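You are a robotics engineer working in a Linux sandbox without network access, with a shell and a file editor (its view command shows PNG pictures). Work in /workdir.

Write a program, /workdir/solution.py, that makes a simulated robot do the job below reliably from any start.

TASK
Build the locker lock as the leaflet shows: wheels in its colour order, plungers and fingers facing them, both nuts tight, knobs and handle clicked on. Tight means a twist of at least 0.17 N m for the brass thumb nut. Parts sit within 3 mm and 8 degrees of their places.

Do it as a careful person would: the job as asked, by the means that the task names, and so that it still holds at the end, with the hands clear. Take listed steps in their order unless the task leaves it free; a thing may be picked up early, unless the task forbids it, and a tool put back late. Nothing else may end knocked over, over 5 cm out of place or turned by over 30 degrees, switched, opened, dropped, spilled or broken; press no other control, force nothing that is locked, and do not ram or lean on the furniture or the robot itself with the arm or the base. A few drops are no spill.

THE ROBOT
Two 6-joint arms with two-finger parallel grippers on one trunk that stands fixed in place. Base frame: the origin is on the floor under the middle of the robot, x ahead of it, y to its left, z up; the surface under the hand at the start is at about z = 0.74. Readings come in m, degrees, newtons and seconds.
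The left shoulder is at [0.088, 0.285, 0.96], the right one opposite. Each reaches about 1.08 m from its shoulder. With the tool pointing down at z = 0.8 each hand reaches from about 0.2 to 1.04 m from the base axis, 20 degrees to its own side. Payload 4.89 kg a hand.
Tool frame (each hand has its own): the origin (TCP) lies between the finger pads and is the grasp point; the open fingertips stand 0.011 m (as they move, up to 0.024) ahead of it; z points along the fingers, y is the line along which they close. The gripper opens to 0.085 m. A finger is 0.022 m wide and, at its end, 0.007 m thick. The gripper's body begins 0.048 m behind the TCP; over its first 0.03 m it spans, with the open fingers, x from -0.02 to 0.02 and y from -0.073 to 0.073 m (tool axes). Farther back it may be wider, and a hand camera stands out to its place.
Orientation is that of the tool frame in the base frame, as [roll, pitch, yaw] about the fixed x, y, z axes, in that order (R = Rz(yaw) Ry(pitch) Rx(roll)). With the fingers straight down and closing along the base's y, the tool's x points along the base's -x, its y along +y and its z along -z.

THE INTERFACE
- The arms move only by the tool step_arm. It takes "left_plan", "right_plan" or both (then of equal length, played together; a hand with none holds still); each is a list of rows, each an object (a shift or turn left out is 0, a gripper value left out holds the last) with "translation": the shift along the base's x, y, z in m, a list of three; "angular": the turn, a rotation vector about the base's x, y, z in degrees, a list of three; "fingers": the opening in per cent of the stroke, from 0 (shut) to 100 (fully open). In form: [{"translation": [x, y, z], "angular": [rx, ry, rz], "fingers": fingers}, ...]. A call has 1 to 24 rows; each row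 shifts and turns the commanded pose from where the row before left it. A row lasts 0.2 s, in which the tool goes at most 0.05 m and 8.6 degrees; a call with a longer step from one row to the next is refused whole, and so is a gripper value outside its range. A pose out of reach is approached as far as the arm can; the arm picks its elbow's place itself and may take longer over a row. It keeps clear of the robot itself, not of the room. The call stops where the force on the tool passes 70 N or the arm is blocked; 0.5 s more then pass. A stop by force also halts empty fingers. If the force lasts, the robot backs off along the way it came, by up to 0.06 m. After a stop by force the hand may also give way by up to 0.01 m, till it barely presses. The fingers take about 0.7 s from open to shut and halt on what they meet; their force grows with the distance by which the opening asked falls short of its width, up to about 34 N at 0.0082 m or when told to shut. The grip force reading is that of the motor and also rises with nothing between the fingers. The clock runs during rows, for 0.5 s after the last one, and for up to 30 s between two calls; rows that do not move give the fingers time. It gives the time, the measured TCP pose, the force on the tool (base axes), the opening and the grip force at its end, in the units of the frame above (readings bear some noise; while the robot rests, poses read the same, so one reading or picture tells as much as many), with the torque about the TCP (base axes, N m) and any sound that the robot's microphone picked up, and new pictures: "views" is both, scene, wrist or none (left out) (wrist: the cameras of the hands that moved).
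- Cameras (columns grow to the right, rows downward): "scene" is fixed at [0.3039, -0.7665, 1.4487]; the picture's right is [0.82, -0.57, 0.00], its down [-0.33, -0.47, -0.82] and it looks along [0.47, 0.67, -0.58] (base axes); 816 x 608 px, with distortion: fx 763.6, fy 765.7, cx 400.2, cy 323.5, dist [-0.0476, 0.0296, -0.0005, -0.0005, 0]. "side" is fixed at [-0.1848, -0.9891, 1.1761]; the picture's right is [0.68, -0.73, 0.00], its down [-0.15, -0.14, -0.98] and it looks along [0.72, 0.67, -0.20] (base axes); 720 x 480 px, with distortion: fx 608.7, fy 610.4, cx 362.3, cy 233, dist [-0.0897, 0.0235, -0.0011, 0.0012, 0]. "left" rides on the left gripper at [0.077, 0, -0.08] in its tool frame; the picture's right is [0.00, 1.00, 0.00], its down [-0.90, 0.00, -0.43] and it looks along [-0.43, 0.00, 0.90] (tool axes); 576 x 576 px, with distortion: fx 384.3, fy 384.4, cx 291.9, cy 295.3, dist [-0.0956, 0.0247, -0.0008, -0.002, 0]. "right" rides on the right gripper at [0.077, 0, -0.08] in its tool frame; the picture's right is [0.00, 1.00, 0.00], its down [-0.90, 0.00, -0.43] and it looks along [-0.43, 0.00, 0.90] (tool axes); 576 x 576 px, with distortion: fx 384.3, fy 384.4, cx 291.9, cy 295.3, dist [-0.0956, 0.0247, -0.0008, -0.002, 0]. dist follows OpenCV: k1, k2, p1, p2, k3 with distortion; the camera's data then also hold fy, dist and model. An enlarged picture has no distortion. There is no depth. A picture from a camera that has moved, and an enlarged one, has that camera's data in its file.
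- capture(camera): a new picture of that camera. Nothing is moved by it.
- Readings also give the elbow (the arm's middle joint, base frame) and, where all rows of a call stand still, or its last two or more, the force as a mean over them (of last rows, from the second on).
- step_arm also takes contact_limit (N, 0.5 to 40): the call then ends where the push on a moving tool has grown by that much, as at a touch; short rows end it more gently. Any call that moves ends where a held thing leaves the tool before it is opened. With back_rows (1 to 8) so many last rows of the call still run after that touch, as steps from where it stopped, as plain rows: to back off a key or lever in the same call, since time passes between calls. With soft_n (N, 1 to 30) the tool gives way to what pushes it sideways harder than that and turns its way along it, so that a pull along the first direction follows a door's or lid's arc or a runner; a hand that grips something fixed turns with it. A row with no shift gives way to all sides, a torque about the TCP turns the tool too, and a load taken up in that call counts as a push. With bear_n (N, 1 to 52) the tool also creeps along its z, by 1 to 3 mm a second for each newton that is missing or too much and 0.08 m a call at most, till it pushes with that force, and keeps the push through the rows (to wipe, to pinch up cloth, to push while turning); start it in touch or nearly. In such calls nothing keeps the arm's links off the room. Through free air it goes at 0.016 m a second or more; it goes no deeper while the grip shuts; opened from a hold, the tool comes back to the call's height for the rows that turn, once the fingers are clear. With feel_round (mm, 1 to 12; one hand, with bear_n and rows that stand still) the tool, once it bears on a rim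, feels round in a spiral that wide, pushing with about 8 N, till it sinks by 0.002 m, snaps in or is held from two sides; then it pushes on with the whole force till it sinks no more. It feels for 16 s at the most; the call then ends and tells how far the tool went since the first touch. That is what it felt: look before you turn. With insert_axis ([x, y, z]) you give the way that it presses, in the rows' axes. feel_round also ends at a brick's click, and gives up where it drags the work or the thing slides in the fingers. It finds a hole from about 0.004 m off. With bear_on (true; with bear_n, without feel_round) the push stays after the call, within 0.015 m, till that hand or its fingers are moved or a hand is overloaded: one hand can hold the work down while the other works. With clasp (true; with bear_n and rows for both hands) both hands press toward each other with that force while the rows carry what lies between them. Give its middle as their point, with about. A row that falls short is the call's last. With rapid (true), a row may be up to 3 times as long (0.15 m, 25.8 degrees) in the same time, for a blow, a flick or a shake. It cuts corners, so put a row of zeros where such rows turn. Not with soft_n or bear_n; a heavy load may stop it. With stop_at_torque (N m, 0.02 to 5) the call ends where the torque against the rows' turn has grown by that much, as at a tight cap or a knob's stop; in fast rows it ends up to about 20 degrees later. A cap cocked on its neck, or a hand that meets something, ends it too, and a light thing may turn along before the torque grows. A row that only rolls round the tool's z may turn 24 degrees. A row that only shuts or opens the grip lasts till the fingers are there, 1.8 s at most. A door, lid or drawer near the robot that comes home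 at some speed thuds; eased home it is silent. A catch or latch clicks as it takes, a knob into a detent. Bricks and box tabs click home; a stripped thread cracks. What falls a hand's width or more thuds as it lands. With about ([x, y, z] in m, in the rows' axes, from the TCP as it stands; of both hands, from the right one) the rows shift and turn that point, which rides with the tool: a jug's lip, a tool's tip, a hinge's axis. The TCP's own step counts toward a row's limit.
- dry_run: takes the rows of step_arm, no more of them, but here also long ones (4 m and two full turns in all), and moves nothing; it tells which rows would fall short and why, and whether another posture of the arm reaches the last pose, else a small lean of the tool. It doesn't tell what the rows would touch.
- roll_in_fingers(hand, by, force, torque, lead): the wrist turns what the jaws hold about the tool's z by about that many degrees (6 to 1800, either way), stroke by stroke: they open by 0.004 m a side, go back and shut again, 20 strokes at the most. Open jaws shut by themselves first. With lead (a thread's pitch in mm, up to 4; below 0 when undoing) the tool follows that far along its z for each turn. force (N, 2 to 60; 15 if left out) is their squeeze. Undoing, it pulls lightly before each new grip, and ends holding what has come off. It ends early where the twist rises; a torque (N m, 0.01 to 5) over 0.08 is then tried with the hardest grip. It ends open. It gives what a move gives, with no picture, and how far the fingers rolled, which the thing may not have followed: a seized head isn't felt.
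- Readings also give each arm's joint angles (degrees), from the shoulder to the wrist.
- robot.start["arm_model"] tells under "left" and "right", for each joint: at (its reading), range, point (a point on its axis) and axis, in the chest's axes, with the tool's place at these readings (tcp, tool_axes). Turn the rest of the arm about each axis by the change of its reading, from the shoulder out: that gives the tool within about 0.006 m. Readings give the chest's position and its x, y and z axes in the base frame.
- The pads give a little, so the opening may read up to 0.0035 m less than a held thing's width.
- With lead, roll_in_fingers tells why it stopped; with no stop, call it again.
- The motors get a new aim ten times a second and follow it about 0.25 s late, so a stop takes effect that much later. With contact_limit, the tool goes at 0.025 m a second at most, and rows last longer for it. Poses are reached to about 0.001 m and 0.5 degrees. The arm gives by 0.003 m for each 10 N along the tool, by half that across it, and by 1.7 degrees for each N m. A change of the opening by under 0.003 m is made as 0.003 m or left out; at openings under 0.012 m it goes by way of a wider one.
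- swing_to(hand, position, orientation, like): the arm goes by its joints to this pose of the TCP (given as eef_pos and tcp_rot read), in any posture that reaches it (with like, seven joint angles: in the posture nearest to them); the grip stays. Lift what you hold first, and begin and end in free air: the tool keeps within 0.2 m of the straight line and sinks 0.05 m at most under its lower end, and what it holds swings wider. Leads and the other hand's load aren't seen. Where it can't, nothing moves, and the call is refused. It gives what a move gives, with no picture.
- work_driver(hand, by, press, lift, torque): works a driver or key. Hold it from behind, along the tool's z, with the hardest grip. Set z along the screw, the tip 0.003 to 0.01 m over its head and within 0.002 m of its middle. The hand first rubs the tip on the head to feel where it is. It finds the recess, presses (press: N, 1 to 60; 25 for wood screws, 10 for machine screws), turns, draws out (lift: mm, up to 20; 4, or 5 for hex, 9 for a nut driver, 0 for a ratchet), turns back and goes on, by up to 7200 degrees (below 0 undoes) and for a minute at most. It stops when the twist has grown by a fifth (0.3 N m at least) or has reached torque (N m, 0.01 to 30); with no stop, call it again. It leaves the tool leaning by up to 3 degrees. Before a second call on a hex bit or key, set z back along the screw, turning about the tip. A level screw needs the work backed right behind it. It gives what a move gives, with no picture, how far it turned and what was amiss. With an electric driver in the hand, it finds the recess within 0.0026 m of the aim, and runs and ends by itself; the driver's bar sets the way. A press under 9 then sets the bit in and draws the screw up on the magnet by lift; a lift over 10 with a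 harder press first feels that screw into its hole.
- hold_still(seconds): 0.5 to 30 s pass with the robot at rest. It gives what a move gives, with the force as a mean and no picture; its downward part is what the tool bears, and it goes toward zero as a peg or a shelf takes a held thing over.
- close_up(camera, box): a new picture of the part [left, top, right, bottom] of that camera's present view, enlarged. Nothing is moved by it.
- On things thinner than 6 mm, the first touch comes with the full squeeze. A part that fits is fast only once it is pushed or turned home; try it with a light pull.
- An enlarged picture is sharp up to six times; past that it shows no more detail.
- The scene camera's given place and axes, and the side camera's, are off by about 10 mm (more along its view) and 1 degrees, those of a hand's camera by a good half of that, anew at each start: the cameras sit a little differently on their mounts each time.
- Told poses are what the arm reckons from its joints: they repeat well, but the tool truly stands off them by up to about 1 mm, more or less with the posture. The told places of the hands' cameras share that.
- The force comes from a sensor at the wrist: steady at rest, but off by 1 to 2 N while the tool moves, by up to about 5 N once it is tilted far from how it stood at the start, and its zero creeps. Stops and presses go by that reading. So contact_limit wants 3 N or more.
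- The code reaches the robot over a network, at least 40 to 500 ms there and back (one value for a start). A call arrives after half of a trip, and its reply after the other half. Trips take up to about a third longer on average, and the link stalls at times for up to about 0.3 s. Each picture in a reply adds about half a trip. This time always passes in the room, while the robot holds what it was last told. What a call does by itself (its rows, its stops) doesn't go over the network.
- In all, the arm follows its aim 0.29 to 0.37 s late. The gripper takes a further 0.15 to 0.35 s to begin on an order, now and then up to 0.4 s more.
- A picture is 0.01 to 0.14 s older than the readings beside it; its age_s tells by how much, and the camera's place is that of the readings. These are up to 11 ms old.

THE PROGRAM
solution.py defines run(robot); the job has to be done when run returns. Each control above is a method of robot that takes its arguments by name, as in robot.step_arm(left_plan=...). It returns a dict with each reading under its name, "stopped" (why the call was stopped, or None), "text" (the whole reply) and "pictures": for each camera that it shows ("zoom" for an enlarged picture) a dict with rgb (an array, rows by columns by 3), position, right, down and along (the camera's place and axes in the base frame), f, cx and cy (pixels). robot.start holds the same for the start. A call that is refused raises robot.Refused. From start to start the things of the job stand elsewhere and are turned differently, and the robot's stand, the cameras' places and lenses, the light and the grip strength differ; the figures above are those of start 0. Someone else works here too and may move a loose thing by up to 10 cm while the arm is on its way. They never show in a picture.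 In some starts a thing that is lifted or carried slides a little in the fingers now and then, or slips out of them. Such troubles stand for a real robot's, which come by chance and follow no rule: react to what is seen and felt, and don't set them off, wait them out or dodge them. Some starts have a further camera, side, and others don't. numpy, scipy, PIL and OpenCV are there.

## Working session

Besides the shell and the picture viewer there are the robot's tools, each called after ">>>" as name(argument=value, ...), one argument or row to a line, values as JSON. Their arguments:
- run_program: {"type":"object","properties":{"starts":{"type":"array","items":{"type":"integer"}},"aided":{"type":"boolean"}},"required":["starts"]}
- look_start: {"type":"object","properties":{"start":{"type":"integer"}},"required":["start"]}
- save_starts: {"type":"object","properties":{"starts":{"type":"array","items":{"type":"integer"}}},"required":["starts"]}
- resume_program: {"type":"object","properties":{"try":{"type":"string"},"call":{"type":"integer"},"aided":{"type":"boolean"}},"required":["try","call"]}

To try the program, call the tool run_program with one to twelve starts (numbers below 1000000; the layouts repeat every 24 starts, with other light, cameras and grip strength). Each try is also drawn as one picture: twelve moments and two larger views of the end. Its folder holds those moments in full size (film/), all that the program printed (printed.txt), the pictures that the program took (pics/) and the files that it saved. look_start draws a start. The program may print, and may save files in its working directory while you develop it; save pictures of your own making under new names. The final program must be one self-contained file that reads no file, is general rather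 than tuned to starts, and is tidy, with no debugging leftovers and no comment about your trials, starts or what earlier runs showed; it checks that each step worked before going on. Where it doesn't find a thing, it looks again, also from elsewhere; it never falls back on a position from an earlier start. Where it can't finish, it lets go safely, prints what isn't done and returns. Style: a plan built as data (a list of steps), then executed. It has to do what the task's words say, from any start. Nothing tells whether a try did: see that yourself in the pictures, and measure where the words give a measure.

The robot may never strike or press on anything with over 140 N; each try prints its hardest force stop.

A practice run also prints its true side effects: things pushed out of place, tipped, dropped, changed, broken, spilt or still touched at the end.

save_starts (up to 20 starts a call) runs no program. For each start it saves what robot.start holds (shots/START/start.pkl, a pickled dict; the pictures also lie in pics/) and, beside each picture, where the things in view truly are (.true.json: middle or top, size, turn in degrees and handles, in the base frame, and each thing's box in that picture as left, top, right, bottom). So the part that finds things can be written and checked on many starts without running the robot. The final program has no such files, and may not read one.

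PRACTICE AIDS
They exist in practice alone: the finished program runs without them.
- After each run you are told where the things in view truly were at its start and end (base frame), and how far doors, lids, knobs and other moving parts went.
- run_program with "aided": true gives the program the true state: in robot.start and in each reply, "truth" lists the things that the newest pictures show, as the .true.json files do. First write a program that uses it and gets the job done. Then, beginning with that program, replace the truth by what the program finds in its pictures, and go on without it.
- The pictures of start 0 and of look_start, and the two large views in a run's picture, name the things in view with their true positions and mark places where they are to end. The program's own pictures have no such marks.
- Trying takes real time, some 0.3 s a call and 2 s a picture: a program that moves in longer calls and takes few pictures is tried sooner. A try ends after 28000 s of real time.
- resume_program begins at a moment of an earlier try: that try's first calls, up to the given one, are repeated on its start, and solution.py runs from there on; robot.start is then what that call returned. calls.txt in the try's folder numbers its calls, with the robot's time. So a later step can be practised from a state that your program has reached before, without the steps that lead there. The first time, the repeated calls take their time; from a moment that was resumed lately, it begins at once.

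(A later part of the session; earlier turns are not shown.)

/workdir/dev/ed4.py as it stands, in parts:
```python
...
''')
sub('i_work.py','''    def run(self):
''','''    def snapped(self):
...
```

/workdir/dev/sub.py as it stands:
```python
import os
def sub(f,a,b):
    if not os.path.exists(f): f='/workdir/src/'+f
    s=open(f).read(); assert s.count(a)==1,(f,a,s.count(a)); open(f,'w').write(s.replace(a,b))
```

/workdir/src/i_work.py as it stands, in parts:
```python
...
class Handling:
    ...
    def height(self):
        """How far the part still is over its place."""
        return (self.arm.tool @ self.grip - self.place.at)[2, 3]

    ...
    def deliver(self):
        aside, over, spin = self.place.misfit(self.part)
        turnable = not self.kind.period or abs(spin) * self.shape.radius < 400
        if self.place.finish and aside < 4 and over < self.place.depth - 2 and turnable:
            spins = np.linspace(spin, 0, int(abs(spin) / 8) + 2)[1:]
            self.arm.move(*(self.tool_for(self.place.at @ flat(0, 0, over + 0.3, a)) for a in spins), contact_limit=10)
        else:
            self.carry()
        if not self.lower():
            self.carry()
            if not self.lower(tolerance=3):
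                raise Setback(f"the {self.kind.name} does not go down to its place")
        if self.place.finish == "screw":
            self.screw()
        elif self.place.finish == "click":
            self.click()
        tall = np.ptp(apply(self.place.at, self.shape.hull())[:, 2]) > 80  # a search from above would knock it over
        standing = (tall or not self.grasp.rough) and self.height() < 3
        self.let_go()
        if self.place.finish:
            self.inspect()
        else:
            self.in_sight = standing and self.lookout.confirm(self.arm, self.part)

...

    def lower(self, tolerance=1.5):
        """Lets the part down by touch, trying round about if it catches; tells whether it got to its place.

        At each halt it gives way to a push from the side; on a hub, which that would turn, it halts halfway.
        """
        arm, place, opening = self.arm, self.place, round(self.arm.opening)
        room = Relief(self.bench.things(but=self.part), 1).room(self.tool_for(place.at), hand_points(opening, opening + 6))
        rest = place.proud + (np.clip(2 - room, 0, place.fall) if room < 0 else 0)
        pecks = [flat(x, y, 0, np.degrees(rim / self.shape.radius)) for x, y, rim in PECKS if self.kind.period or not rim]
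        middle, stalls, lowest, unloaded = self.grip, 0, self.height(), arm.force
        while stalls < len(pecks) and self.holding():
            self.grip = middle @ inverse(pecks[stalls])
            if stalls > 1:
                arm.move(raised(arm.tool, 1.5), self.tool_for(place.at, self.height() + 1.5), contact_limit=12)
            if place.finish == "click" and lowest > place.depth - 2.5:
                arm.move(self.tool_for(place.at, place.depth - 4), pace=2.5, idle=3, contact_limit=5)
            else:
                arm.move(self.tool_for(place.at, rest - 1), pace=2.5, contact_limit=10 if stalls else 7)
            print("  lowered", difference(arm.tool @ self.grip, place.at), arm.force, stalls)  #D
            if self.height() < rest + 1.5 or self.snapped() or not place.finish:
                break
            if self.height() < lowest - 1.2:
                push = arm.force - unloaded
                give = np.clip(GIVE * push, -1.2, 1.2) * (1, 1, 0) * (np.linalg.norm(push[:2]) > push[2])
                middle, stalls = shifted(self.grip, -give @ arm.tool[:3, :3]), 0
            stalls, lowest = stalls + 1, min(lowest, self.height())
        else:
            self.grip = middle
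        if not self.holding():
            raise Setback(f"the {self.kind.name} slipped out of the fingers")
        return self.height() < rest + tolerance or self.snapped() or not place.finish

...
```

```bash
cd /workdir; cat dev/mshow.py; cat dev/lg.sh; awk '/MOVE handle/{on=1} on' runs/027_start138/log.txt | grep -n -i 'view\|MOVE\|taken\|hub\|held\|confirm' | head -40 | cut -c1-200; grep -n "def true_arm" -A32 src/h_survey.py
```

```text
# mshow.py cols scale run:n,n run:n-n ...
import sys,pickle,cv2,numpy as np
from PIL import Image
cols=int(sys.argv[1]); sc=float(sys.argv[2]); ims=[]
for a in sys.argv[3:]:
    run,ws=a.split(':')
    for w in ws.split(','):
        r=w.split('-')
        for n in range(int(r[0]),int(r[-1])+1):
            d=pickle.load(open('/workdir/runs/%s/v/%03d.pkl'%(run.replace('/','_start'),n),'rb')); im=cv2.imdecode(d['png'],1)
            im=cv2.resize(np.clip(im*1.25,0,255).astype(np.uint8),(int(576*sc),)*2,interpolation=cv2.INTER_AREA)
            cv2.putText(im,'%s %d %s'%(run,n,d['by']),(3,14),0,0.45,(0,255,0),1); ims.append(im)
h=ims[0].shape[0]; M=np.zeros((h*((len(ims)+cols-1)//cols),h*min(cols,len(ims)),3),np.uint8)
for k,i in enumerate(ims): M[k//cols*h:(k//cols+1)*h,k%cols*h:(k%cols+1)*h]=i
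Image.fromarray(M).save('/workdir/tmp/m1.png')
#!/bin/bash
# lg.sh run [full] : condensed log
f=/workdir/runs/${1/\//_start}/log.txt
if [ -n "$2" ]; then grep -v "close_up\|   view" $f | sed -E 's/(\.[0-9]{2})[0-9]+/\1/g; s/ +/ /g; s/^(#[0-9]+) [0-9.+]+ /\1 /; s/step_arm //; s/_plan//; s/the force on the tool changed by as much as was asked.*as the tool got/touch/' | tr -d "',"
else grep -v "^#\|   view" $f | sed -E 's/(\.[0-9]{2})[0-9]+/\1/g; s/ +/ /g'; fi
1:MOVE handle right click 6.0 22.0 
4:   view 164 by confirm
5:  confirm handle 0.7662690991040135 [-1.81 -0.19  0.    0.    0.   -1.07] False
9:   view 165 by take
10:  taken 12.0 0.7313796642549464 [-0.19 -0.37  0.   -0.    0.   -0.24] False
15:   view 166 by has_slid
16:  held 12.0 0.7313796642549464 0.75195885794767
18:   view 167 by true_arm
19:  hub [ 0.09 -0.01] 0.9551155291186474
32:   view 168 by inspect
34:MOVE knob right click 11.999999999999972 35.0 
37:   view 169 by confirm
38:  confirm knob 0.8747466824649632 [-2.47  2.63  0.    0.    0.    3.  ] True
42:   view 170 by take
43:  taken 25.2 0.7369112198903379 [ 0.13 -0.2   0.    0.    0.    0.  ] False
48:   view 171 by has_slid
49:  held 25.2 0.7369112198903379 0.7178255475458498
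51:   view 172 by true_arm
52:  hub [ 0.75 -0.37] 0.8397310774722513
92:   view 173 by has_slid
93:  held 25.2 0.7369112198903379 0.7008014370467809
95:   view 174 by true_arm
96:  hub [0.14 0.26] 0.8448265021321978
147:   view 175 by haunts
150:   view 176 by haunts
154:   view 177 by examine
157:   view 178 by examine
160:   view 179 by examine
169:MOVE knob right click 11.999999999999972 35.0 
172:   view 180 by confirm
173:  confirm knob 0.836467163968085 [-0.56  0.16  0.    0.    0.   -4.  ] True
177:   view 181 by take
178:  taken 25.2 0.7213016502898151 [ 0.3  -0.33  0.    0.    0.    0.  ] False
183:   view 182 by has_slid
184:  held 25.2 0.7213016502898151 0.7176646281907926
186:   view 183 by true_arm
187:  hub [0.21 0.03] 0.8352429722293986
227:   view 184 by has_slid
228:  held 25.2 0.7213016502898151 0.7082338396652149
230:   view 185 by true_arm
118:    def true_arm(self, arm, part=None):
119-        """Corrects the arm's reckoning in its present posture by a look at a fitted part, or else at the base."""
120-        shape, at = (part.kind.shape, part.at) if part else (BASE, self.bench.base)
121-        view = arm.look(around(shape, at, 0) if part else None)
122-        screens = [(p.kind.shape, p.at) for p in self.bench.parts if p is not part]
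123-        fits = [refine([view], shape, shifted(at, (x, y, 0)), (3, 3, 0, 0, 0, 0), COARSE[3:], screens, 0.7 if part else 1.5)
124-                for x, y in itertools.product(either_way(0, 2.2), repeat=2)]
125-        seen = max(fits, key=lambda there: view.support(shape, there, screens) - apart(there, at) / 200)
126-        print("  hub" if part else "  base", difference(seen, at)[:2], view.support(shape, seen, screens))  #D
127-        if view.support(shape, seen, screens) > 0.6:
128-            arm.offset = arm.offset + 0.85 * (at - seen)[:3, 3]
129-
130-    def find_table(self, arm):
131-        """The wall runs along the table's left edge, where the left arm has to mind it."""
132-        self.hover(arm, apply(self.bench.base, (-300, -300, 360)), yaw=30)
133-        view = arm.look()
134-        table = refine([view], TABLE, self.bench.table, (80, 80, 0, 0, 0, 0), (40, 20, 10, 5, 3), step=2.0)
135-        print("table", table[:3, 3], view.support(TABLE, table))  #D
136-        self.bench.table = table
137-        arm.wall = table @ flat(TABLE.low[0] - 12, 0, 0, 90)
138-
139-    def find_leaflet(self, arm):
140-        for x in (-20, -130, 70):
141-            self.hover(arm, apply(self.bench.base, (x, -150, 330)), lean=22)
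142-            view, at = arm.look(), self.bench.base @ flat(0, 230, 0) @ LEAFLET_STANCE
143-            for span in (170, 40, 20):
144-                at = search(view, LEAFLET, [nudged(at, (0, 0, 0, 0, 0, a)) for a in range(-8, 9, 2)], span, 3.0)[0][1]
145-            at = refine([view], LEAFLET, at, (20, 20, 0, 0, 0, 5), (10, 6, 4, 4, 3, 2, 2, 1.5, 1), step=2.0)
146-            print("leaflet", at[:3, 3], view.support(LEAFLET, at))  #D
147-            if view.support(LEAFLET, at) > 0.5:
148-                self.bench.fixtures[LEAFLET_STAND] = at @ inverse(LEAFLET_STANCE)
149-                yield at
150-
```

```bash
cd /workdir; cat dev/rec.py dev/state.py dev/st.py; grep -n "KNOB\|knob" src/b_parts.py
```

```text
# ---- dev recorder
import pickle as _pk, time as _tm, os as _os, sys as _sys
_N=[0]
_look=Arm.look
def _rec_look(self,points=None):
    v=_look(self,points)
    _os.makedirs('v',exist_ok=True); _N[0]+=1; v.number=_N[0]
    d={k:x for k,x in v.__dict__.items() if k not in('hand','rgb','accounted')}
    d['png']=cv2.imencode('.png',v.rgb,[cv2.IMWRITE_PNG_COMPRESSION,1])[1]; d['call']=self.robot.n; d['truth']=self.robot.truth; d['opening']=self.opening; d['arm']=self.name; d['by']=_sys._getframe(1).f_code.co_name
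    _pk.dump(d,open('v/%03d.pkl'%_N[0],'wb'))
    _LOG.write('   view %d by %s\n'%(_N[0],d['by']))
    return v
Arm.look=_rec_look
_LOG=open('log.txt','w',buffering=1)
class _Rec:
    def __init__(s,r): s._r=r; s.start=r.start; s.Refused=r.Refused; s.n=0; s.truth=None; s.t0=_tm.time()
    def __getattr__(s,name):
        f=getattr(s._r,name)
        def g(**kw):
            t=_tm.time(); r=f(**kw); s.n+=1; s.truth=r.get('truth') or s.truth
            hs=[h for h in('left','right') if h+'_plan' in kw or kw.get('hand')==h]
            o={k:(len(v) if 'plan' in k else v) for k,v in kw.items()}
            _LOG.write('#%d %.0f+%.1f %s %s t=%s'%(s.n,t-s.t0,_tm.time()-t,name,o,r.get('clock')))
            for h in hs: _LOG.write(' %s %s F%s M%s w%.1f/%s'%([round(x*1000,1) for x in r[h+'_eef_pos']],r[h+'_tcp_rot'],r[h+'_ft_force'],r[h+'_moment'],1000*r[h+'_grip_width'],r[h+'_finger_force']))
            extra=[l for l in r['text'].split('\n') if not l.startswith(('left_','right_','clock','chest','left joints','right joints')) and 'times; it has' not in l]
            _LOG.write(' %s\n'%(' | '.join(extra)))
            return r
        return g
_print=print
def print(*a,**k): _print(*a,**k,file=_LOG)
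np.set_printoptions(precision=2,suppress=True,linewidth=200)
_run=run
def run(robot): _run(_Rec(robot))
CLOCK_CAP=globals().get('CLOCK_CAP',2300)
_fit0=Job.fit
def _capped(self,step):
    if max(a.reply['clock'] for a in self.arms)>CLOCK_CAP: raise Stuck('CAP of the practice time')
    _fit0(self,step)
Job.fit=_capped

def save_state(name,look):
    names={id(v):k for k,v in globals().items() if isinstance(v,Shape)}
    b=look.bench
    _pk.dump(dict(call=look.arms[0].robot.n,base=b.base,table=b.table,fix={names[id(k)]:v for k,v in b.fixtures.items()},parts=[(p.kind.name,p.at,p.fitted) for p in b.parts],
       arms=[{k:getattr(a,k) for k in('offset','mount','told_mount','doubt','wall','shoulder','lens','lag')} for a in look.arms],colours=look.colours),open(name+'.pkl','wb'))

def load_state(robot,path):
    d=_pk.load(open(path,'rb'))
    arms=[]
    for name,a in zip(('left','right'),d['arms']):
        arm=Arm.__new__(Arm); arm.robot,arm.name,arm.side,arm.reply=robot,name,1 if name=='left' else -1,None
        arm.lag=np.zeros(6); arm.sounds=""; arm.__dict__.update(a); arm.rest=pose((370, 310 * arm.side, 1000), DOWN); arms.append(arm)
    r=robot.hold_still(seconds=0.5)
    for a in arms: a.reply=r
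    robot.n=d['call']+1
    b=Bench(); b.base,b.table=d['base'],d['table']; b.fixtures={globals()[k]:v for k,v in d['fix'].items()}
    b.parts=[Part(KINDS[n],at,f) for n,at,f in d['parts']]
    look=Lookout(b,arms); look.colours=d['colours']
    return look
import sys; sys.path.insert(0,'/workdir/dev')
from common import *
def state(run,n):
    d=pickle.load(open('/workdir/runs/%s/s%s.pkl'%(run.replace('/','_start'),n),'rb')); arms=[]
    for name,a in zip(('left','right'),d['arms']):
        arm=Arm.__new__(Arm); arm.name,arm.side=name,1 if name=='left' else -1; arm.__dict__.update(a); arms.append(arm)
    b=Bench(); b.base,b.table=d['base'],d['table']; b.fixtures={getattr(S,k):v for k,v in d['fix'].items()}
    b.parts=[Part(KINDS[n],at,f) for n,at,f in d['parts']]
    return b,arms
50:KNOB = Shape([Lathe([(12.8, 0), (12.8, 12), (12.25, 17), (10.5, 20)])], [(0, 0, 0, 7.5)])
60:    bearings: tuple = every(15)  # along which the pads may lie; hubs and knobs are taken by their flats
122:    Kind("knob", KNOB, (-0.1, -0.22, -1.0), [Hold(25, 4.5, every(36))], mark=Mark(90, (4, 10), 1.1, 20)),
```

```bash
cd /workdir/dev; python3 mshow.py 3 1 027/138:169-172,180,181; awk '/MOVE handle/{on=1} on' ../runs/027_start138/log.txt | sed -n 34,70p | cut -c1-260; cat common.py
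```

```text
MOVE knob right click 11.999999999999972 35.0 
#442 2516+5.0 step_arm {'right_plan': 12} t=1128.0 [867.3, -339.1, 831.9] [-179.9, -12.3, 140.9] F[0.2, 0.6, 0.2] M[-0.11, 0.04, 0.03] w34.8/0.1 
#443 2521+2.9 close_up {'camera': 'right', 'box': [207, 216, 369, 378]} t=None 
   view 169 by confirm
  confirm knob 0.8747466824649632 [-2.47  2.63  0.    0.    0.    3.  ] True
#444 2524+5.3 step_arm {'right_plan': 18, 'contact_limit': 6} t=1132.6 [854.8, -327.7, 768.0] [-180.0, -12.0, 143.9] F[0.5, 0.0, 0.0] M[-0.01, 0.08, -0.01] w34.8/0.0 
#445 2530+2.4 step_arm {'right_plan': 1} t=1134.1 [854.8, -327.7, 768.0] [-180.0, -12.0, 143.9] F[0.6, 0.1, 0.3] M[-0.03, 0.07, 0.0] w25.2/29.8 
#446 2532+2.2 close_up {'camera': 'right', 'box': [202, 295, 368, 461]} t=None 
   view 170 by take
  taken 25.2 0.7369112198903379 [ 0.13 -0.2   0.    0.    0.    0.  ] False
#447 2534+3.0 step_arm {'right_plan': 3, 'contact_limit': 15} t=1135.6 [853.8, -327.2, 782.8] [-180.0, -12.0, 143.9] F[1.1, 0.9, -0.6] M[-0.14, 0.16, 0.06] w25.2/29.5 
#448 2538+13.1 step_arm {'right_plan': 24} t=1141.7 [734.2, 124.5, 816.6] [179.8, -12.1, 53.8] F[1.5, -0.2, 0.2] M[0.0, 0.22, 0.06] w25.2/30.1 
#449 2551+5.9 step_arm {'right_plan': 9} t=1144.2 [849.7, 123.8, 866.8] [179.8, -12.1, 53.9] F[0.6, 0.2, -0.1] M[-0.05, 0.08, 0.05] w25.2/30.1 
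#450 2557+3.1 close_up {'camera': 'right', 'box': [181, 277, 389, 485]} t=None 
   view 171 by has_slid
  held 25.2 0.7369112198903379 0.7178255475458498
#451 2560+2.1 close_up {'camera': 'right', 'box': [226, 258, 348, 380]} t=None 
   view 172 by true_arm
  hub [ 0.75 -0.37] 0.8397310774722513
#452 2563+6.5 step_arm {'right_plan': 10, 'contact_limit': 7} t=1147.6 [850.1, 124.0, 831.3] [179.8, -12.2, 53.9] F[1.3, 0.0, 0.1] M[-0.03, 0.19, 0.07] w25.2/29.6 
  aimed [-0.5  -0.19 13.24  0.2  -0.15  0.18]
#453 2569+3.2 step_arm {'right_plan': 6, 'contact_limit': 5} t=1149.0 [849.8, 124.0, 828.9] [179.8, -12.1, 53.9] F[1.0, -0.5, 1.5] M[0.05, 0.18, 0.08] w25.2/29.6 stopped in row 4 (right hand): the force on the tool changed by as much as was asked; the commande
  lowered [-0.83 -0.24 10.83  0.12 -0.1   0.18] [ 1.  -0.5  1.5] 0
#454 2572+3.6 step_arm {'right_plan': 5, 'contact_limit': 5} t=1150.4 [850.0, 124.1, 828.9] [179.9, -12.1, 53.9] F[0.3, -0.3, 1.4] M[0.02, 0.09, 0.07] w25.2/29.6 stopped in row 4 (right hand): the force on the tool changed by as much as was asked; the commande
  lowered [-0.67 -0.11 10.83  0.18 -0.02  0.2 ] [ 0.3 -0.3  1.4] 1
#455 2576+3.2 step_arm {'right_plan': 3, 'contact_limit': 12} t=1151.8 [851.8, 123.8, 830.3] [179.8, -12.1, 53.9] F[0.7, -0.2, -0.3] M[0.03, 0.1, 0.07] w25.2/29.6 
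#456 2579+3.3 step_arm {'right_plan': 6, 'contact_limit': 5} t=1153.2 [852.1, 124.5, 828.8] [179.8, -12.1, 53.9] F[0.7, -0.3, 0.7] M[0.04, 0.08, 0.06] w25.2/29.6 stopped in row 5 (right hand): the force on the tool changed by as much as was asked; the commande
  lowered [ 0.57  0.26 10.73  0.12 -0.1   0.18] [ 0.7 -0.3  0.7] 2
#457 2582+2.9 step_arm {'right_plan': 3, 'contact_limit': 12} t=1154.5 [849.6, 124.4, 830.0] [179.8, -12.2, 53.9] F[1.0, -0.3, -0.7] M[0.06, 0.1, 0.06] w25.2/29.6 
#458 2585+4.3 step_arm {'right_plan': 6, 'contact_limit': 5} t=1156.5 [849.3, 124.2, 828.2] [179.9, -12.2, 53.9] F[-0.1, -1.2, 3.8] M[0.16, 0.15, 0.11] w25.2/30.0 
  lowered [-0.44  0.04 10.14  0.26 -0.08  0.2 ] [-0.1 -1.2  3.8] 3
#459 2590+3.1 step_arm {'right_plan': 3, 'contact_limit': 12} t=1157.8 [850.4, 123.9, 829.6] [179.8, -12.1, 53.9] F[1.4, -0.5, -0.7] M[0.08, 0.19, 0.11] w25.2/30.1 
#460 2593+3.3 step_arm {'right_plan': 5, 'contact_limit': 5} t=1159.2 [850.4, 123.4, 828.9] [179.9, -12.2, 53.9] F[1.4, -0.2, 0.1] M[0.09, 0.17, 0.1] w25.2/29.7 stopped in row 4 (right hand): the force on the tool changed by as much as was asked; the commanded
  lowered [-0.24  0.14 10.84  0.26 -0.08  0.2 ] [ 1.4 -0.2  0.1] 4
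#461 2596+3.1 step_arm {'right_plan': 3, 'contact_limit': 12} t=1160.6 [850.5, 125.4, 829.7] [179.8, -12.1, 53.9] F[1.4, -0.2, -1.2] M[0.06, 0.17, 0.06] w25.2/30.2 
#462 2599+3.6 step_arm {'right_plan': 6, 'contact_limit': 5} t=1162.1 [850.7, 125.2, 828.9] [179.8, -12.1, 53.9] F[1.1, 0.0, -0.4] M[0.03, 0.1, 0.06] w25.2/29.7 stopped in row 5 (right hand): the force on the tool changed by as much as was asked; the commanded
  lowered [ 0.07  0.06 10.83  0.12 -0.1   0.18] [ 1.1  0.  -0.4] 5
import sys,json,glob,os,pickle
import numpy as np, cv2
from PIL import Image
np.set_printoptions(precision=2,suppress=True,linewidth=200)
def load_src(pat='*'):
    g={'__name__':'sol'}
    import types
    m=types.ModuleType('sol'); sys.modules['sol']=m
    src=''.join(open(f).read() for f in sorted(glob.glob('/workdir/src/[a-z]_%s.py'%pat)))
    open('/workdir/tmp/_sol.py','w').write(src)
    exec(compile(src,'/workdir/tmp/_sol.py','exec'),m.__dict__)
    return m
S=load_src()
globals().update({k:v for k,v in S.__dict__.items() if not k.startswith('__')})
def pic(f):
    j=json.load(open(f[:-4]+'.json')); j['rgb']=np.array(Image.open(f).convert('RGB')); return j
def draw(view,items,img=None,step=1.0,screens=(),gain=1.3,col=(0,255,0)):
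    img=np.clip(view.rgb*gain,0,255).astype(np.uint8) if img is None else img
    for shape,at in items:
        _,uv,n=view.outline(shape,inverse(view.camera)@at,step,screens)
        for u,v in np.round(uv).astype(int): img[v,u]=col
    return img
def grid(ims,out,cols,scale=1):
    h=max(i.shape[0] for i in ims);w=max(i.shape[1] for i in ims)
    M=np.zeros((h*((len(ims)+cols-1)//cols),w*cols,3),np.uint8)
    for k,i in enumerate(ims): M[k//cols*h:k//cols*h+i.shape[0],k%cols*w:k%cols*w+i.shape[1]]=i if i.ndim==3 else i[...,None]
    if scale!=1: M=cv2.resize(M,None,fx=scale,fy=scale,interpolation=cv2.INTER_AREA)
    Image.fromarray(M).save(out)
def tri(obs):
    A=np.zeros((3,3));b=np.zeros(3)
    for v,uv in obs:
        o=v.camera[:3,3]; d=v.camera[:3,:3]@np.linalg.inv(v.k)@[uv[0],uv[1],1]; d/=np.linalg.norm(d)
        M=np.eye(3)-np.outer(d,d);A+=M;b+=M@o
    return np.linalg.solve(A,b)
def rv(run,n):
    f=glob.glob('/workdir/runs/%s/v/%03d.pkl'%(run if '_' in run else run.replace('/','_start'),n))[0]
    d=pickle.load(open(f,'rb')); v=View.__new__(View); v.__dict__.update(d)
    v.rgb=cv2.imdecode(d['png'],1); v.hand=hand_shape(d['opening']); v._slopes={}; v.accounted=np.zeros((*v.rgb.shape[:2],2),np.float32)
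    return v
def truth(s):
    return json.load(open('/workdir/shots/%d/pics/000_scene.true.json'%(s%24)))['things']
```

View /workdir/tmp/m1.png

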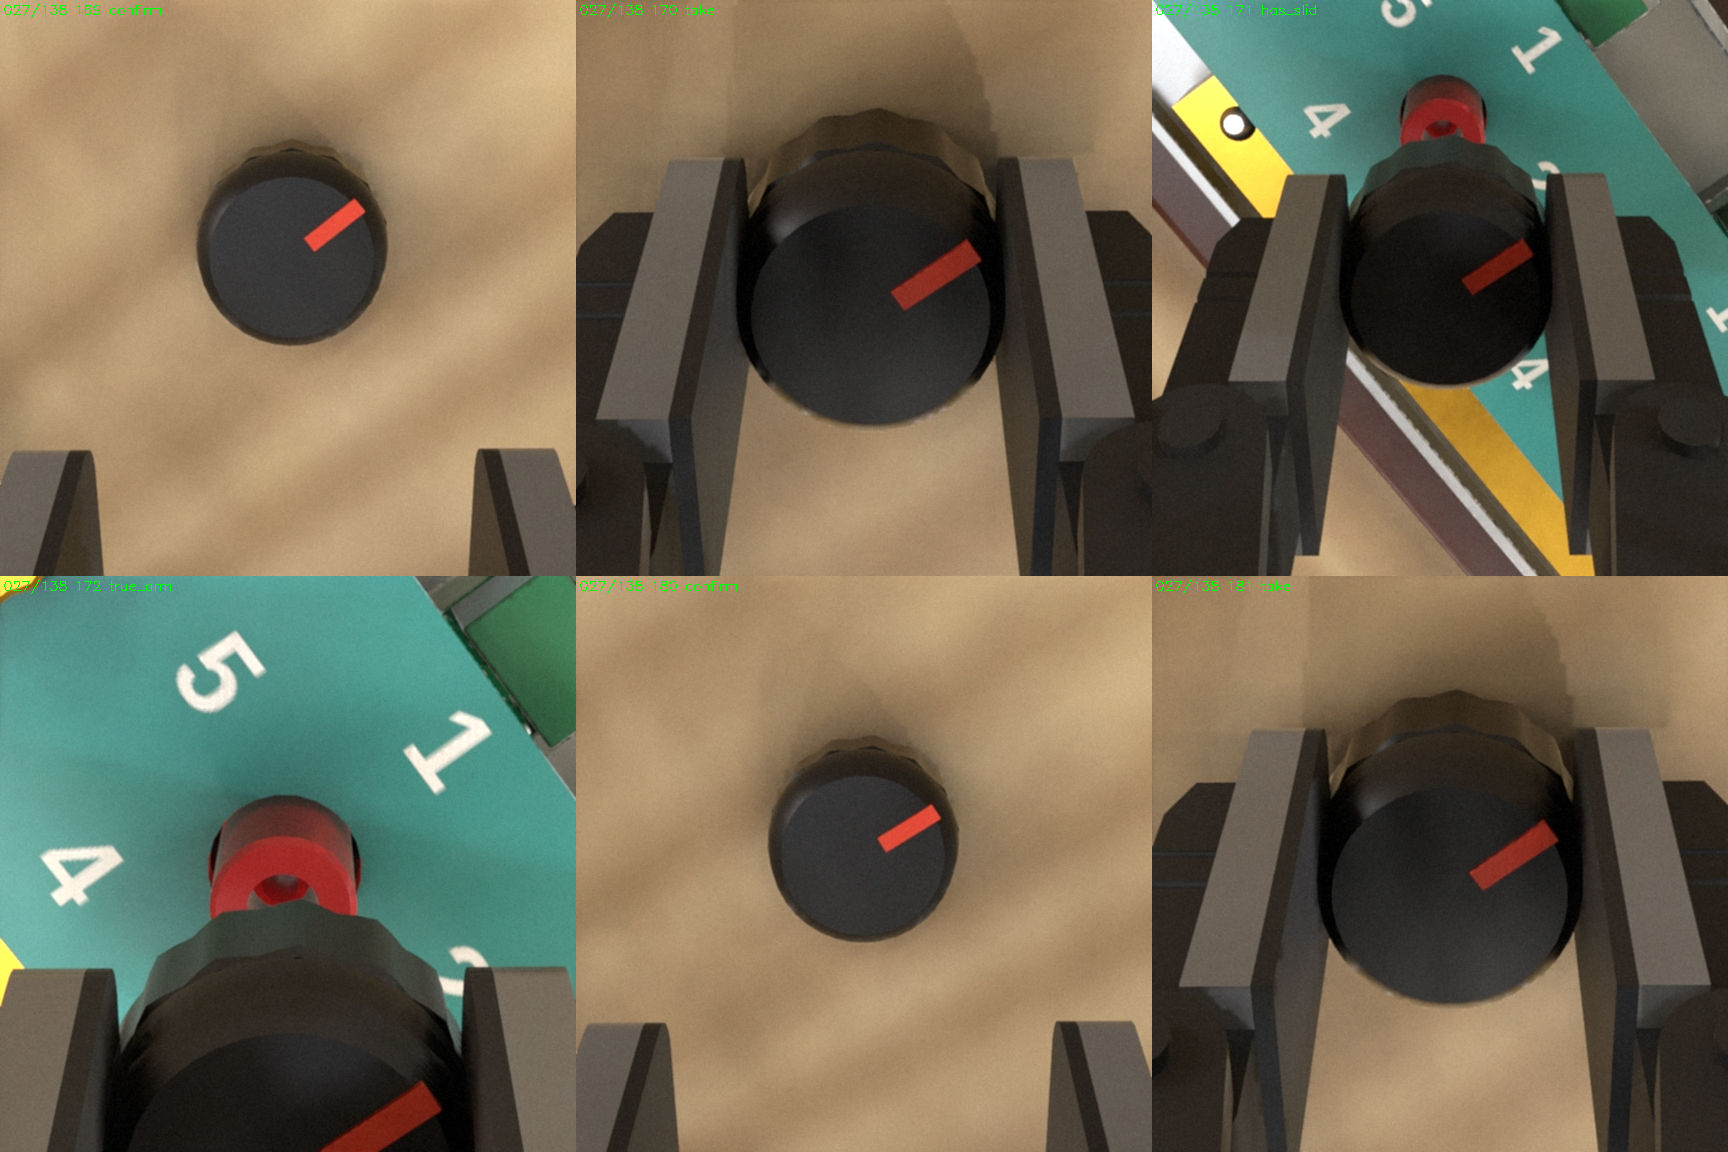

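```bash
cd /workdir; for r in 026 027; do echo RUN $r; for d in runs/${r}_start*; do awk '/^MOVE/{if(on)printf "%s:%d ",nm,n; on=($4=="click"); n=0; nm=substr($2,1,1) substr($3,1,1)} /^  lowered/{n++} END{if(on)printf "%s:%d ",nm,n; print ""}' $d/log.txt; done; done; grep -n "pressed" runs/027_start138/log.txt | head -3; n=$(grep -n "pressed" runs/027_start138/log.txt | sed -n 2p | cut -d: -f1); sed -n "$((n-34)),$((n))p" runs/027_start138/log.txt | cut -c1-175
```

```text
RUN 026
hr:2 kl:3 kl:2 kr:2 
hr:2 kl:2 kr:2 kr:2 
hr:2 kl:2 kl:2 kr:4 
hl:2 kl:2 kl:2 kr:2 
hr:0 hr:2 kr:5 kr:5 kr:2 
hr:19 kl:3 kr:2 kr:1 kr:1 kr:2 hr:1 
hr:2 kl:2 kl:2 kr:2 
hr:2 kl:2 kr:2 kr:2 hr:1 
hr:2 kr:4 kr:3 kr:3 
hr:2 kl:2 kl:2 kr:2 
hr:2 kl:2 kr:2 kr:3 
hr:2 kl:2 kl:2 kr:2 
RUN 027
hr:2 kl:2 kr:3 kr:2 
hr:2 kl:2 kl:3 kr:2 
hr:2 kl:2 kl:6 kr:2 
hr:2 kl:2 kr:13 kr:2 
hr:2 kl:2 kr:3 kr:2 
hr:2 kl:2 kl:2 kr:2 
hr:2 kr:25 kr:25 kr:24 kr:3 kl:2 
hr:0 hr:2 kl:2 kr:5 kr:3 
hr:2 kl:2 kl:2 kr:2 
hr:2 kl:2 kr:3 kr:2 
hr:2 kl:2 kl:2 kr:5 
hr:2 kl:2 kl:5 kr:2 
841:  pressed snap 0.02092333768177923 [-0.3  0.2  2.8]
1217:  pressed snap -4.278058282784173 [2.3 1.4 1.5]
1253:  pressed snap -4.860682149291051 [1.6 0.2 2.9]
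#640 3196+3.5 step_arm {'right_plan': 6, 'contact_limit': 5} t=1463.8 [850.3, 124.3, 828.3] [179.9, -11.9, 54.0] F[1.3, -0.5, 0.4] M[0.05, 0.2, 0.09] w25.2/30.5 stopped in row
  lowered [-0.12 -0.38 10.78  0.21  0.11  0.1 ] [ 1.3 -0.5  0.4] 0
#641 3200+3.0 step_arm {'right_plan': 5, 'contact_limit': 5} t=1465.1 [850.3, 124.3, 828.3] [179.9, -11.9, 54.0] F[1.6, -0.2, 0.3] M[0.05, 0.24, 0.1] w25.2/30.1 stopped in row
  lowered [-0.03 -0.11 10.78  0.21  0.11  0.1 ] [ 1.6 -0.2  0.3] 1
#642 3203+2.1 step_arm {'right_plan': 3, 'contact_limit': 12} t=1466.4 [851.2, 124.0, 829.2] [179.9, -11.9, 54.0] F[1.6, -0.5, -0.9] M[0.07, 0.23, 0.09] w25.2/29.8 
#643 3205+3.1 step_arm {'right_plan': 6, 'contact_limit': 5} t=1468.0 [851.4, 124.7, 828.2] [179.9, -11.9, 54.0] F[2.0, -0.4, -0.3] M[0.1, 0.3, 0.09] w25.2/29.8 stopped in row
  lowered [ 0.17  0.29 10.68  0.21  0.11  0.1 ] [ 2.  -0.4 -0.3] 2
#644 3208+2.6 step_arm {'right_plan': 3, 'contact_limit': 12} t=1469.3 [849.2, 124.2, 829.6] [179.9, -11.9, 54.0] F[1.5, -0.2, -0.7] M[0.05, 0.23, 0.08] w25.2/30.1 
#645 3211+4.0 step_arm {'right_plan': 6, 'contact_limit': 5} t=1471.2 [849.1, 124.4, 827.4] [179.9, -12.0, 54.0] F[0.8, 0.0, 4.2] M[-0.02, 0.3, 0.08] w25.2/30.0 
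  lowered [-0.3   0.03  9.88  0.29  0.05  0.1 ] [0.8 0.  4.2] 3
#646 3215+2.5 step_arm {'right_plan': 3, 'contact_limit': 12} t=1472.5 [850.2, 124.0, 828.4] [179.9, -11.9, 54.0] F[2.0, -0.4, -1.2] M[0.08, 0.25, 0.08] w25.2/29.3 
#647 3217+2.2 step_arm {'right_plan': 5, 'contact_limit': 5} t=1473.9 [850.5, 124.1, 828.1] [179.9, -11.9, 54.0] F[2.0, -0.1, -0.4] M[0.06, 0.28, 0.09] w25.2/29.9 stopped in r
  lowered [ 0.17  0.59 10.58  0.21  0.11  0.1 ] [ 2.  -0.1 -0.4] 4
#648 3219+2.3 step_arm {'right_plan': 3, 'contact_limit': 12} t=1475.2 [850.7, 125.1, 829.3] [179.9, -11.9, 54.0] F[1.5, -0.1, -0.2] M[0.01, 0.21, 0.06] w25.2/30.0 
#649 3222+3.3 step_arm {'right_plan': 6, 'contact_limit': 5} t=1476.7 [850.5, 124.8, 828.2] [179.9, -11.9, 54.0] F[2.0, -0.4, 0.3] M[0.06, 0.26, 0.08] w25.2/30.1 stopped in ro
  lowered [ 0.17 -0.51 10.68  0.21  0.11  0.1 ] [ 2.  -0.4  0.3] 5
#650 3225+2.4 step_arm {'right_plan': 3, 'contact_limit': 12} t=1478.0 [851.2, 123.4, 829.1] [179.9, -11.9, 54.0] F[1.7, 0.0, -1.4] M[0.04, 0.2, 0.07] w25.2/29.7 
#651 3227+2.5 step_arm {'right_plan': 6, 'contact_limit': 5} t=1479.5 [851.2, 123.5, 828.1] [179.9, -11.9, 54.0] F[1.6, -0.3, -0.3] M[0.07, 0.21, 0.08] w25.2/29.9 stopped in r
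  lowered [-0.02  0.65 10.59  0.21  0.11  0.1 ] [ 1.6 -0.3 -0.3] 6
#652 3230+2.6 step_arm {'right_plan': 3, 'contact_limit': 12} t=1480.8 [852.3, 124.4, 829.5] [179.9, -11.9, 54.0] F[1.6, -0.3, -0.4] M[0.04, 0.21, 0.09] w25.2/29.8 
#653 3232+3.1 step_arm {'right_plan': 6, 'contact_limit': 5} t=1482.3 [852.2, 124.1, 828.2] [179.9, -11.9, 54.0] F[1.8, -0.3, 0.9] M[0.05, 0.27, 0.09] w25.2/29.2 stopped in ro
  lowered [ 0.07 -0.3  10.68  0.21  0.11  0.1 ] [ 1.8 -0.3  0.9] 7
#654 3236+2.9 step_arm {'right_plan': 3, 'contact_limit': 12} t=1483.7 [851.6, 126.3, 829.3] [179.9, -11.9, 54.0] F[1.2, -0.6, 0.1] M[0.09, 0.2, 0.07] w25.2/29.8 
#655 3239+2.6 step_arm {'right_plan': 6, 'contact_limit': 5} t=1485.2 [851.7, 126.3, 828.1] [179.8, -11.9, 54.0] F[1.7, -0.4, 0.7] M[0.07, 0.25, 0.08] w25.2/29.5 stopped in ro
  lowered [ 0.51  0.31 10.58  0.15  0.03  0.08] [ 1.7 -0.4  0.7] 8
#656 3241+3.0 step_arm {'right_plan': 3, 'contact_limit': 12} t=1486.6 [849.4, 125.9, 829.2] [179.9, -11.9, 54.0] F[1.9, 0.3, -0.9] M[0.0, 0.25, 0.05] w25.2/29.9 
#657 3244+3.7 step_arm {'right_plan': 6, 'contact_limit': 5} t=1488.1 [849.3, 125.9, 828.1] [179.9, -11.9, 54.0] F[1.9, -0.2, 0.2] M[0.03, 0.26, 0.06] w25.2/30.2 stopped in ro
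  lowered [-0.13 -0.07 10.57  0.21  0.11  0.1 ] [ 1.9 -0.2  0.2] 9
#658 3248+2.4 step_arm {'right_plan': 3, 'contact_limit': 12} t=1489.4 [848.9, 124.9, 829.1] [179.9, -11.9, 54.0] F[1.9, 0.7, -0.7] M[-0.08, 0.25, 0.04] w25.2/29.8 
#659 3250+3.6 step_arm {'right_plan': 6, 'contact_limit': 5} t=1491.3 [848.8, 124.3, 824.3] [179.9, -11.9, 54.0] F[1.4, -0.4, -0.2] M[0.07, 0.19, 0.08] w25.2/29.4 
  lowered [ 0.27 -0.11  6.78  0.21  0.11  0.1 ] [ 1.4 -0.4 -0.2] 10
#660 3254+3.3 step_arm {'right_plan': 4, 'contact_limit': 10} t=1492.9 [848.6, 124.3, 818.4] [179.8, -11.9, 54.0] F[1.8, -0.3, 0.3] M[0.04, 0.28, 0.09] w25.2/30.3 
  lowered [0.17 0.1  0.88 0.15 0.03 0.08] [ 1.8 -0.3  0.3] 1
#661 3257+6.7 step_arm {'right_plan': 13, 'contact_limit': 24} t=1495.8 [848.6, 124.8, 813.2] [179.4, -12.3, 54.1] F[2.3, 1.4, 1.5] M[-0.03, 0.36, 0.08] w24.8/30.1 heard: snap
  pressed snap -4.278058282784173 [2.3 1.4 1.5]
```

```bash
cd /workdir; grep -l load_state dev/*.py | xargs ls -lt | head; ls runs/027_start138/*.pkl; f=$(grep -l load_state dev/*.py | xargs ls -t | grep -v state.py | head -1); cat $f; dev/lg.sh 027/135 | awk '/^MOVE knob right click/{on=1} on' | cut -c1-120 | head -22
```

```text
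-rw-r--r-- 1 agent agent 1160 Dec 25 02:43 dev/state.py
-rw-r--r-- 1 agent agent 1393 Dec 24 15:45 dev/res2.py
-rw-r--r-- 1 agent agent 1932 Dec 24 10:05 dev/x4.py
runs/027_start138/s0.pkl
runs/027_start138/s1.pkl
runs/027_start138/s10.pkl
runs/027_start138/s10x.pkl
runs/027_start138/s11.pkl
runs/027_start138/s12.pkl
runs/027_start138/s13.pkl
runs/027_start138/s14.pkl
runs/027_start138/s15.pkl
runs/027_start138/s16.pkl
runs/027_start138/s17.pkl
runs/027_start138/s18.pkl
runs/027_start138/s18x.pkl
runs/027_start138/s19.pkl
runs/027_start138/s1x.pkl
runs/027_start138/s2.pkl
runs/027_start138/s20.pkl
runs/027_start138/s20x.pkl
runs/027_start138/s21.pkl
runs/027_start138/s3.pkl
runs/027_start138/s4.pkl
runs/027_start138/s5.pkl
runs/027_start138/s6.pkl
runs/027_start138/s7.pkl
runs/027_start138/s7x.pkl
runs/027_start138/s8.pkl
runs/027_start138/s9.pkl
# res2.py run:state:i,j,k ... : one resume program for several tries (chosen by the clock)
import sys,re,pickle,subprocess
table={}
for a in sys.argv[1:]:
    if a.endswith('.py'): continue
    run,st,idx=a.split(':'); d='/workdir/runs/'+run.replace('/','_start'); f=d+'/s%s.pkl'%st
    call=pickle.load(open(f,'rb'))['call']; t=None
    for l in open(d+'/log.txt'):
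        m=re.match(r'#(\d+) .* t=([\d.]+)',l)
        if m and int(m.group(1))<=call: t=float(m.group(2))
    table[t]=(f,eval('[%s]'%idx)); print(run,'call',call,t)
open('/workdir/tmp/res.py','w').write('''
_TABLE=%r
def _init(self,robot):
    t=robot.hold_still(seconds=0.5)['clock']
    f,self._idx=_TABLE[min(_TABLE,key=lambda k:abs(k-t))]
    self.lookout=load_state(robot,f); robot.n+=1; self.arms=self.lookout.arms; self.bench=self.lookout.bench
def _prep(self):
    plan=build_plan(self.lookout.colours); self.bench.wanted=[KINDS[s.name] for s in plan if isinstance(s,Fit)]
    for s in plan:
        if isinstance(s,Fit):
            s.part=next((p for p in self.bench.parts if p.fitted and p.kind is KINDS[s.name] and apart(p.at,self.bench.base@pose(s.seat))<5),None)
    self.plan=[s for i,s in enumerate(plan) if i in self._idx or (isinstance(s,Fit) and s.done)]
Job.__init__=_init; Job.prepare=_prep
'''%table)
subprocess.run(['/workdir/dev/build.sh','tmp/res.py']+[a for a in sys.argv[1:] if a.endswith('.py')])
MOVE knob right click 11.99 35.0 
 confirm knob 0.89 [-1.92 0.97 0. 0. 0. 4. ] True
 taken 25.2 0.72 [-0.13 0.14 0. 0. 0. 0. ] False
 held 25.2 0.72 0.78
 hub [ 0.82 -0.31] 0.85
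 aimed [ 0.23 -0.5 12.51 -0.04 0.03 -0.06]
 lowered [ 0.03 -0.4 10.11 -0.04 0.03 -0.06] [-0.7 1.2 0.8] 0
 lowered [-0.01 -0.4 9.91 -0.14 0.03 -0.06] [-0.7 1.6 0.7] 1
 lowered [-0.31 0.25 10.91 -0.04 0.03 -0.06] [-0.4 1.4 0.7] 2
 lowered [ 0.59 -0.25 9.21 -0.04 0.03 -0.06] [-0.3 1.5 0.3] 3
 lowered [ 0.29 0.05 10.31 -0.04 0.03 -0.06] [-1.4 1.3 3.7] 4
 lowered [ 0.09 -0.4 10.41 -0.14 0.03 -0.06] [-0.4 1.2 0.5] 5
 lowered [-0.01 0.36 10.72 0.06 0.03 -0.06] [-0.9 1.8 5. ] 6
 lowered [-0.41 -0.55 10.81 -0.04 0.03 -0.06] [-0.4 1.2 1.1] 7
 lowered [ 0.19 0.04 10.71 -0.14 0.03 -0.06] [-0.3 1. 1.5] 8
 lowered [ 0.19 -0.11 10.71 -0.04 0.03 -0.06] [-0.3 1.5 1.1] 9
 lowered [ 0.99 -0.45 9.62 -0.04 -0.16 -0.1 ] [0.2 0.8 4.1] 10
 lowered [-0.31 -0.29 7.21 -0.04 0.03 -0.06] [-0.3 1.7 0.3] 11
 lowered [-0.37 0.01 0.91 -0.04 0.03 -0.06] [0. 1.5 2.2] 1
 pressed snap -4.94 [-1.3 1.3 4.6]
 left [ 0.22 -0.75 0. 0. 0. 0. ] 0.89
MOVE knob right click 0.0 35.0 
```

```bash
cd /workdir/dev; cat > /tmp/ed5.py <<'E'
from sub import sub
sub('i_work.py','if not self.lower(tolerance=3):','if not self.lower(firmly=True):')
sub('i_work.py','def lower(self, tolerance=1.5):','def lower(self, firmly=False):')
sub('i_work.py','''        At each halt it gives way to a push from the side; on a hub, which that would turn, it halts halfway.
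''','''        Where it halts deeper than before, it gives way to a push from the side and goes on from there. On a hub, which
        such a push would turn, it first goes only halfway.
''')
sub('i_work.py','''            if place.finish == "click" and lowest > place.depth - 2.5:
''','''            halfway = place.finish == "click" and lowest > place.depth - 2.5 and not firmly
            if halfway:
''')
sub('i_work.py','if self.height() < lowest - 1.2:','if self.height() < lowest - (0.5 if halfway else 1.2):')
sub('i_work.py','return self.height() < rest + tolerance or','return self.height() < rest + (3 if firmly else 1.5) or')
E
PYTHONPATH=. python3 /tmp/ed5.py; python3 res2.py 027/138:18:18,19,20,21 027/135:19:19,20,21
```

```text
2213 solution.py
027/138 call 441 1124.2
027/135 call 469 1197.3
```

>>> resume_program(
  try="027_start138",
  call=441,
)

```text
start 138: the program ran to its end; ended at 1366 s after 137 calls; force stops 0; side effects: none; picture: runs/028_start138/film.png
truly, at the start (base frame, m): white collar middle [0.861, 0.249, 0.744], turned 146.0 degrees; red code wheel middle [0.88, 0.332, 0.755], turned 144.0 degrees; green click spring middle [0.981, 0.097, 0.749], turned 24.0 degrees; white collar middle [0.823, 0.425, 0.744], turned 113.0 degrees; yellow code wheel middle [0.675, 0.061, 0.755], turned -123.0 degrees; green click spring middle [0.645, 0.43, 0.749], turned 160.0 degrees; white collar middle [0.987, 0.422, 0.744], turned -45.0 degrees; blue code wheel middle [0.823, 0.479, 0.755], turned 27.0 degrees; green click spring middle [0.859, 0.386, 0.749], turned -7.0 degrees; brass fence bar middle [1.093, 0.342, 0.747], turned -168.0 degrees; steel latch cam middle [0.673, -0.037, 0.76], turned 12.0 degrees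; orange spacer middle [0.695, -0.434, 0.75], turned -57.0 degrees; orange spacer middle [0.87, -0.24, 0.75], turned 83.0 degrees; teal lock cover middle [0.968, -0.15, 0.757], turned -100.0 degrees; black number knob middle [1.075, -0.249, 0.75], turned -76.0 degrees; black number knob middle [0.836, -0.394, 0.75], turned -67.0 degrees
truly, at the end (base frame, m): white collar middle [0.85, 0.127, 0.766], turned 132.0 degrees; red code wheel middle [0.85, 0.128, 0.786], turned -91.0 degrees; green click spring middle [0.88, 0.003, 0.771], turned -90.0 degrees; white collar middle [0.851, 0.066, 0.766], turned 83.0 degrees; yellow code wheel middle [0.85, 0.066, 0.786], turned -91.0 degrees; green click spring middle [0.881, 0.066, 0.771], turned -90.0 degrees; white collar middle [0.85, 0.004, 0.766], turned -37.0 degrees; blue code wheel middle [0.85, 0.004, 0.786], turned -90.0 degrees; green click spring middle [0.881, 0.128, 0.771], turned -90.0 degrees; brass fence bar middle [0.819, 0.065, 0.769], turned -90.0 degrees; steel latch cam middle [0.875, -0.062, 0.782], turned -89.0 degrees; orange spacer middle [0.849, -0.118, 0.772], turned -26.0 degrees; orange spacer middle [0.85, 0.178, 0.772], turned -6.0 degrees; teal lock cover middle [0.851, 0.03, 0.785], turned -90.0 degrees; black number knob middle [0.85, 0.004, 0.8], turned -90.0 degrees; black number knob middle [0.85, 0.066, 0.8], turned -90.0 degrees
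```

```bash
cd /workdir; d=$(ls -td runs/* | head -1); echo $d; dev/lg.sh $(basename $d | sed 's/_start/\//') | cut -c1-120
```

```text
runs/028_start138
MOVE knob right click 11.99 35.0 
 confirm knob 0.88 [-2.46 2.62 0. 0. 0. 3. ] True
 taken 25.2 0.71 [-0.16 -0.02 0. 0. 0. 0. ] False
 held 25.2 0.71 0.74
 hub [ 0.58 -0.04] 0.79
 aimed [-0.13 0.29 12.95 0.04 -0.18 -0.01]
 lowered [-0.3 0.25 10.74 0.17 0.33 -0.01] [ 1.2 -0.3 0.7] 0
 lowered [ 0.05 0.29 10.85 0.16 -0.02 0.03] [ 0.8 -0.6 1.4] 1
 lowered [-0.15 -0.01 10.75 0.16 -0.02 0.03] [ 1.1 -0.4 1. ] 2
 lowered [-0.05 0.09 10.85 0.16 -0.02 0.03] [ 1.5 -0.1 1.1] 3
 lowered [-0.29 0.62 10.75 0.21 0.06 0.05] [ 1.2 -0.3 0.7] 4
 lowered [ 0.14 -0.11 10.75 0.16 -0.02 0.03] [1.5 0. 0.2] 5
 lowered [ 0.75 -0.35 10.95 0.16 -0.02 0.03] [0.8 0. 0.6] 6
 lowered [-0.05 0.19 10.75 0.16 -0.02 0.03] [ 1. -0.3 0.6] 7
 lowered [-0.16 -0.37 10.64 0.16 -0.02 0.03] [ 1.9 -0.1 0.3] 8
 lowered [-0.06 -0.07 10.74 0.16 -0.02 0.03] [1.4 0.2 0.9] 9
 lowered [ 0.31 0.61 10.55 0.21 0.06 0.05] [1.2 0.3 0.4] 10
 lowered [-0.19 -0.02 10.85 0.21 0.06 0.05] [ 1.1 -0.3 0.7] 11
 held 25.2 0.71 0.65
 hub [0.36 0.13] 0.79
 aimed [-0.26 -0.22 13.45 0.16 -0.02 0.03]
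 lowered [-0.2 -0.39 10.75 0.21 0.06 0.05] [0.6 0.3 1. ] 0
 lowered [ 0.17 0.26 10.64 -0.12 -0.06 0.09] [ 1.3 -0.4 1.5] 1
 lowered [ 0.37 0.16 10.74 -0.12 -0.06 0.09] [1.1 0.3 0.3] 2
 lowered [ 0.7 -0.3 10.75 -0.04 -0.12 0.09] [1.3 0.1 1.4] 3
 lowered [-0.68 0.06 10.55 0.1 -0.1 -0.39] [1.4 0. 0.5] 4
 lowered [ 0.46 -0.11 10.14 0.31 0.35 0.11] [ 0.8 0.5 -0.2] 5
 lowered [ 0.23 0.71 10.65 0.04 -0.18 0.19] [ 0.5 -0.4 0.9] 6
 lowered [ 0.09 -0.2 10.64 -0.26 -0.08 -0.23] [ 1. -0.7 1.3] 7
 lowered [-0.28 -0.09 10.24 0.07 0.04 0.13] [1. 0.3 0.4] 8
 lowered [0.52 0.21 9.84 0.07 0.04 0.13] [1.6 0.1 0.2] 9
 lowered [-0.15 0.11 0.95 0.16 -0.02 0.13] [ 1.8 -0.5 1.8] 10
 pressed snap -4.91 [-0.9 -0.2 1. ]
 left [-0.15 -0.64 0. 0. 0. 0. ] 0.84
MOVE knob right click 6.00 35.0 
 confirm knob 0.83 [-3.83 3.44 0. 0. 0. 3. ] True
SETBACK the knob is not as it was last seen
MOVE knob right click 6.00 35.0 
 confirm knob 0.83 [ 0.25 0.03 0. 0. 0. -0. ] True
 taken 25.2 0.78 [-0.06 0. 0. 0. 0. 0. ] False
 held 25.2 0.78 0.76
 hub [-0.89 0.43] 0.91
 aimed [-0.21 0.13 13.34 0.19 0.2 0.1 ]
 lowered [0.09 0.13 7.74 0.19 0.2 0.1 ] [ 1.2 0.7 -0.1] 0
 lowered [ 0.18 0.03 1.47 0.06 -0.37 0.07] [0.7 0.8 2. ] 1
 pressed snap -5.70 [0.3 0.1 4.4]
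 left [-0.06 -0.26 0. 0. 0. 0. ] 0.80
MOVE knob right None 36.0 35.0 
 confirm knob 0.88 [-1.41 1.17 0. 0. 0. 3. ] True
 taken 25.2 0.96 [-0.17 -0.05 0. 0. 0. 0. ] False
 held 25.2 0.96 0.95
 aimed [ 0.91 0.49 22.09 -0.01 -0.32 -0.01]
 lowered [ 0.8 0.38 0.29 -0.01 -0.32 -0.11] [1.5 0.6 3.1] 0
 confirm knob 0.82 [ 4.18 -1.28 0. 0. -0. 1. ] True
MOVE knob left click 0.0 35.0 
 confirm knob 0.81 [-0.86 1.81 0. 0. 0. 0. ] True
 taken 25.2 0.77 [ 0.11 -0.22 0. 0. 0. 0. ] False
 held 25.2 0.77 0.78
 hub [0.08 0.69] 0.88
 aimed [ 0.15 -0.14 13.12 -0.22 -0.05 -0.09]
 lowered [ 0.25 -0.14 7.22 -0.22 -0.05 -0.09] [-1.5 -0.2 0.2] 0
 lowered [-0.64 -0.08 0.72 -0.22 -0.05 -0.09] [-1.6 -0.7 1.2] 1
 pressed snap -6.17 [-1.6 -1.3 2.4]
 left [ 0.41 -0.2 0. 0. 0. 0. ] 0.81
 base [-0.11 -0.95] 0.92
 base [ 0.19 -0.95] 0.93
 review knob [0.53 0.56 0.56 0. 0. 0. ] [-2. 0.] [0.84, 0.79]
 review knob [0.44 0.46 0.59 0. 0. 0. ] [0. 0.] [0.83, 0.78]
 review knob [ 0.29 0.3 0.2 0. 0. -1. ] [-1. 1.] [0.84, 0.76]
 review handle [ 0.93 0.3 -0.17 0. 0. 0.17] [] [0.78, 0.83]
```

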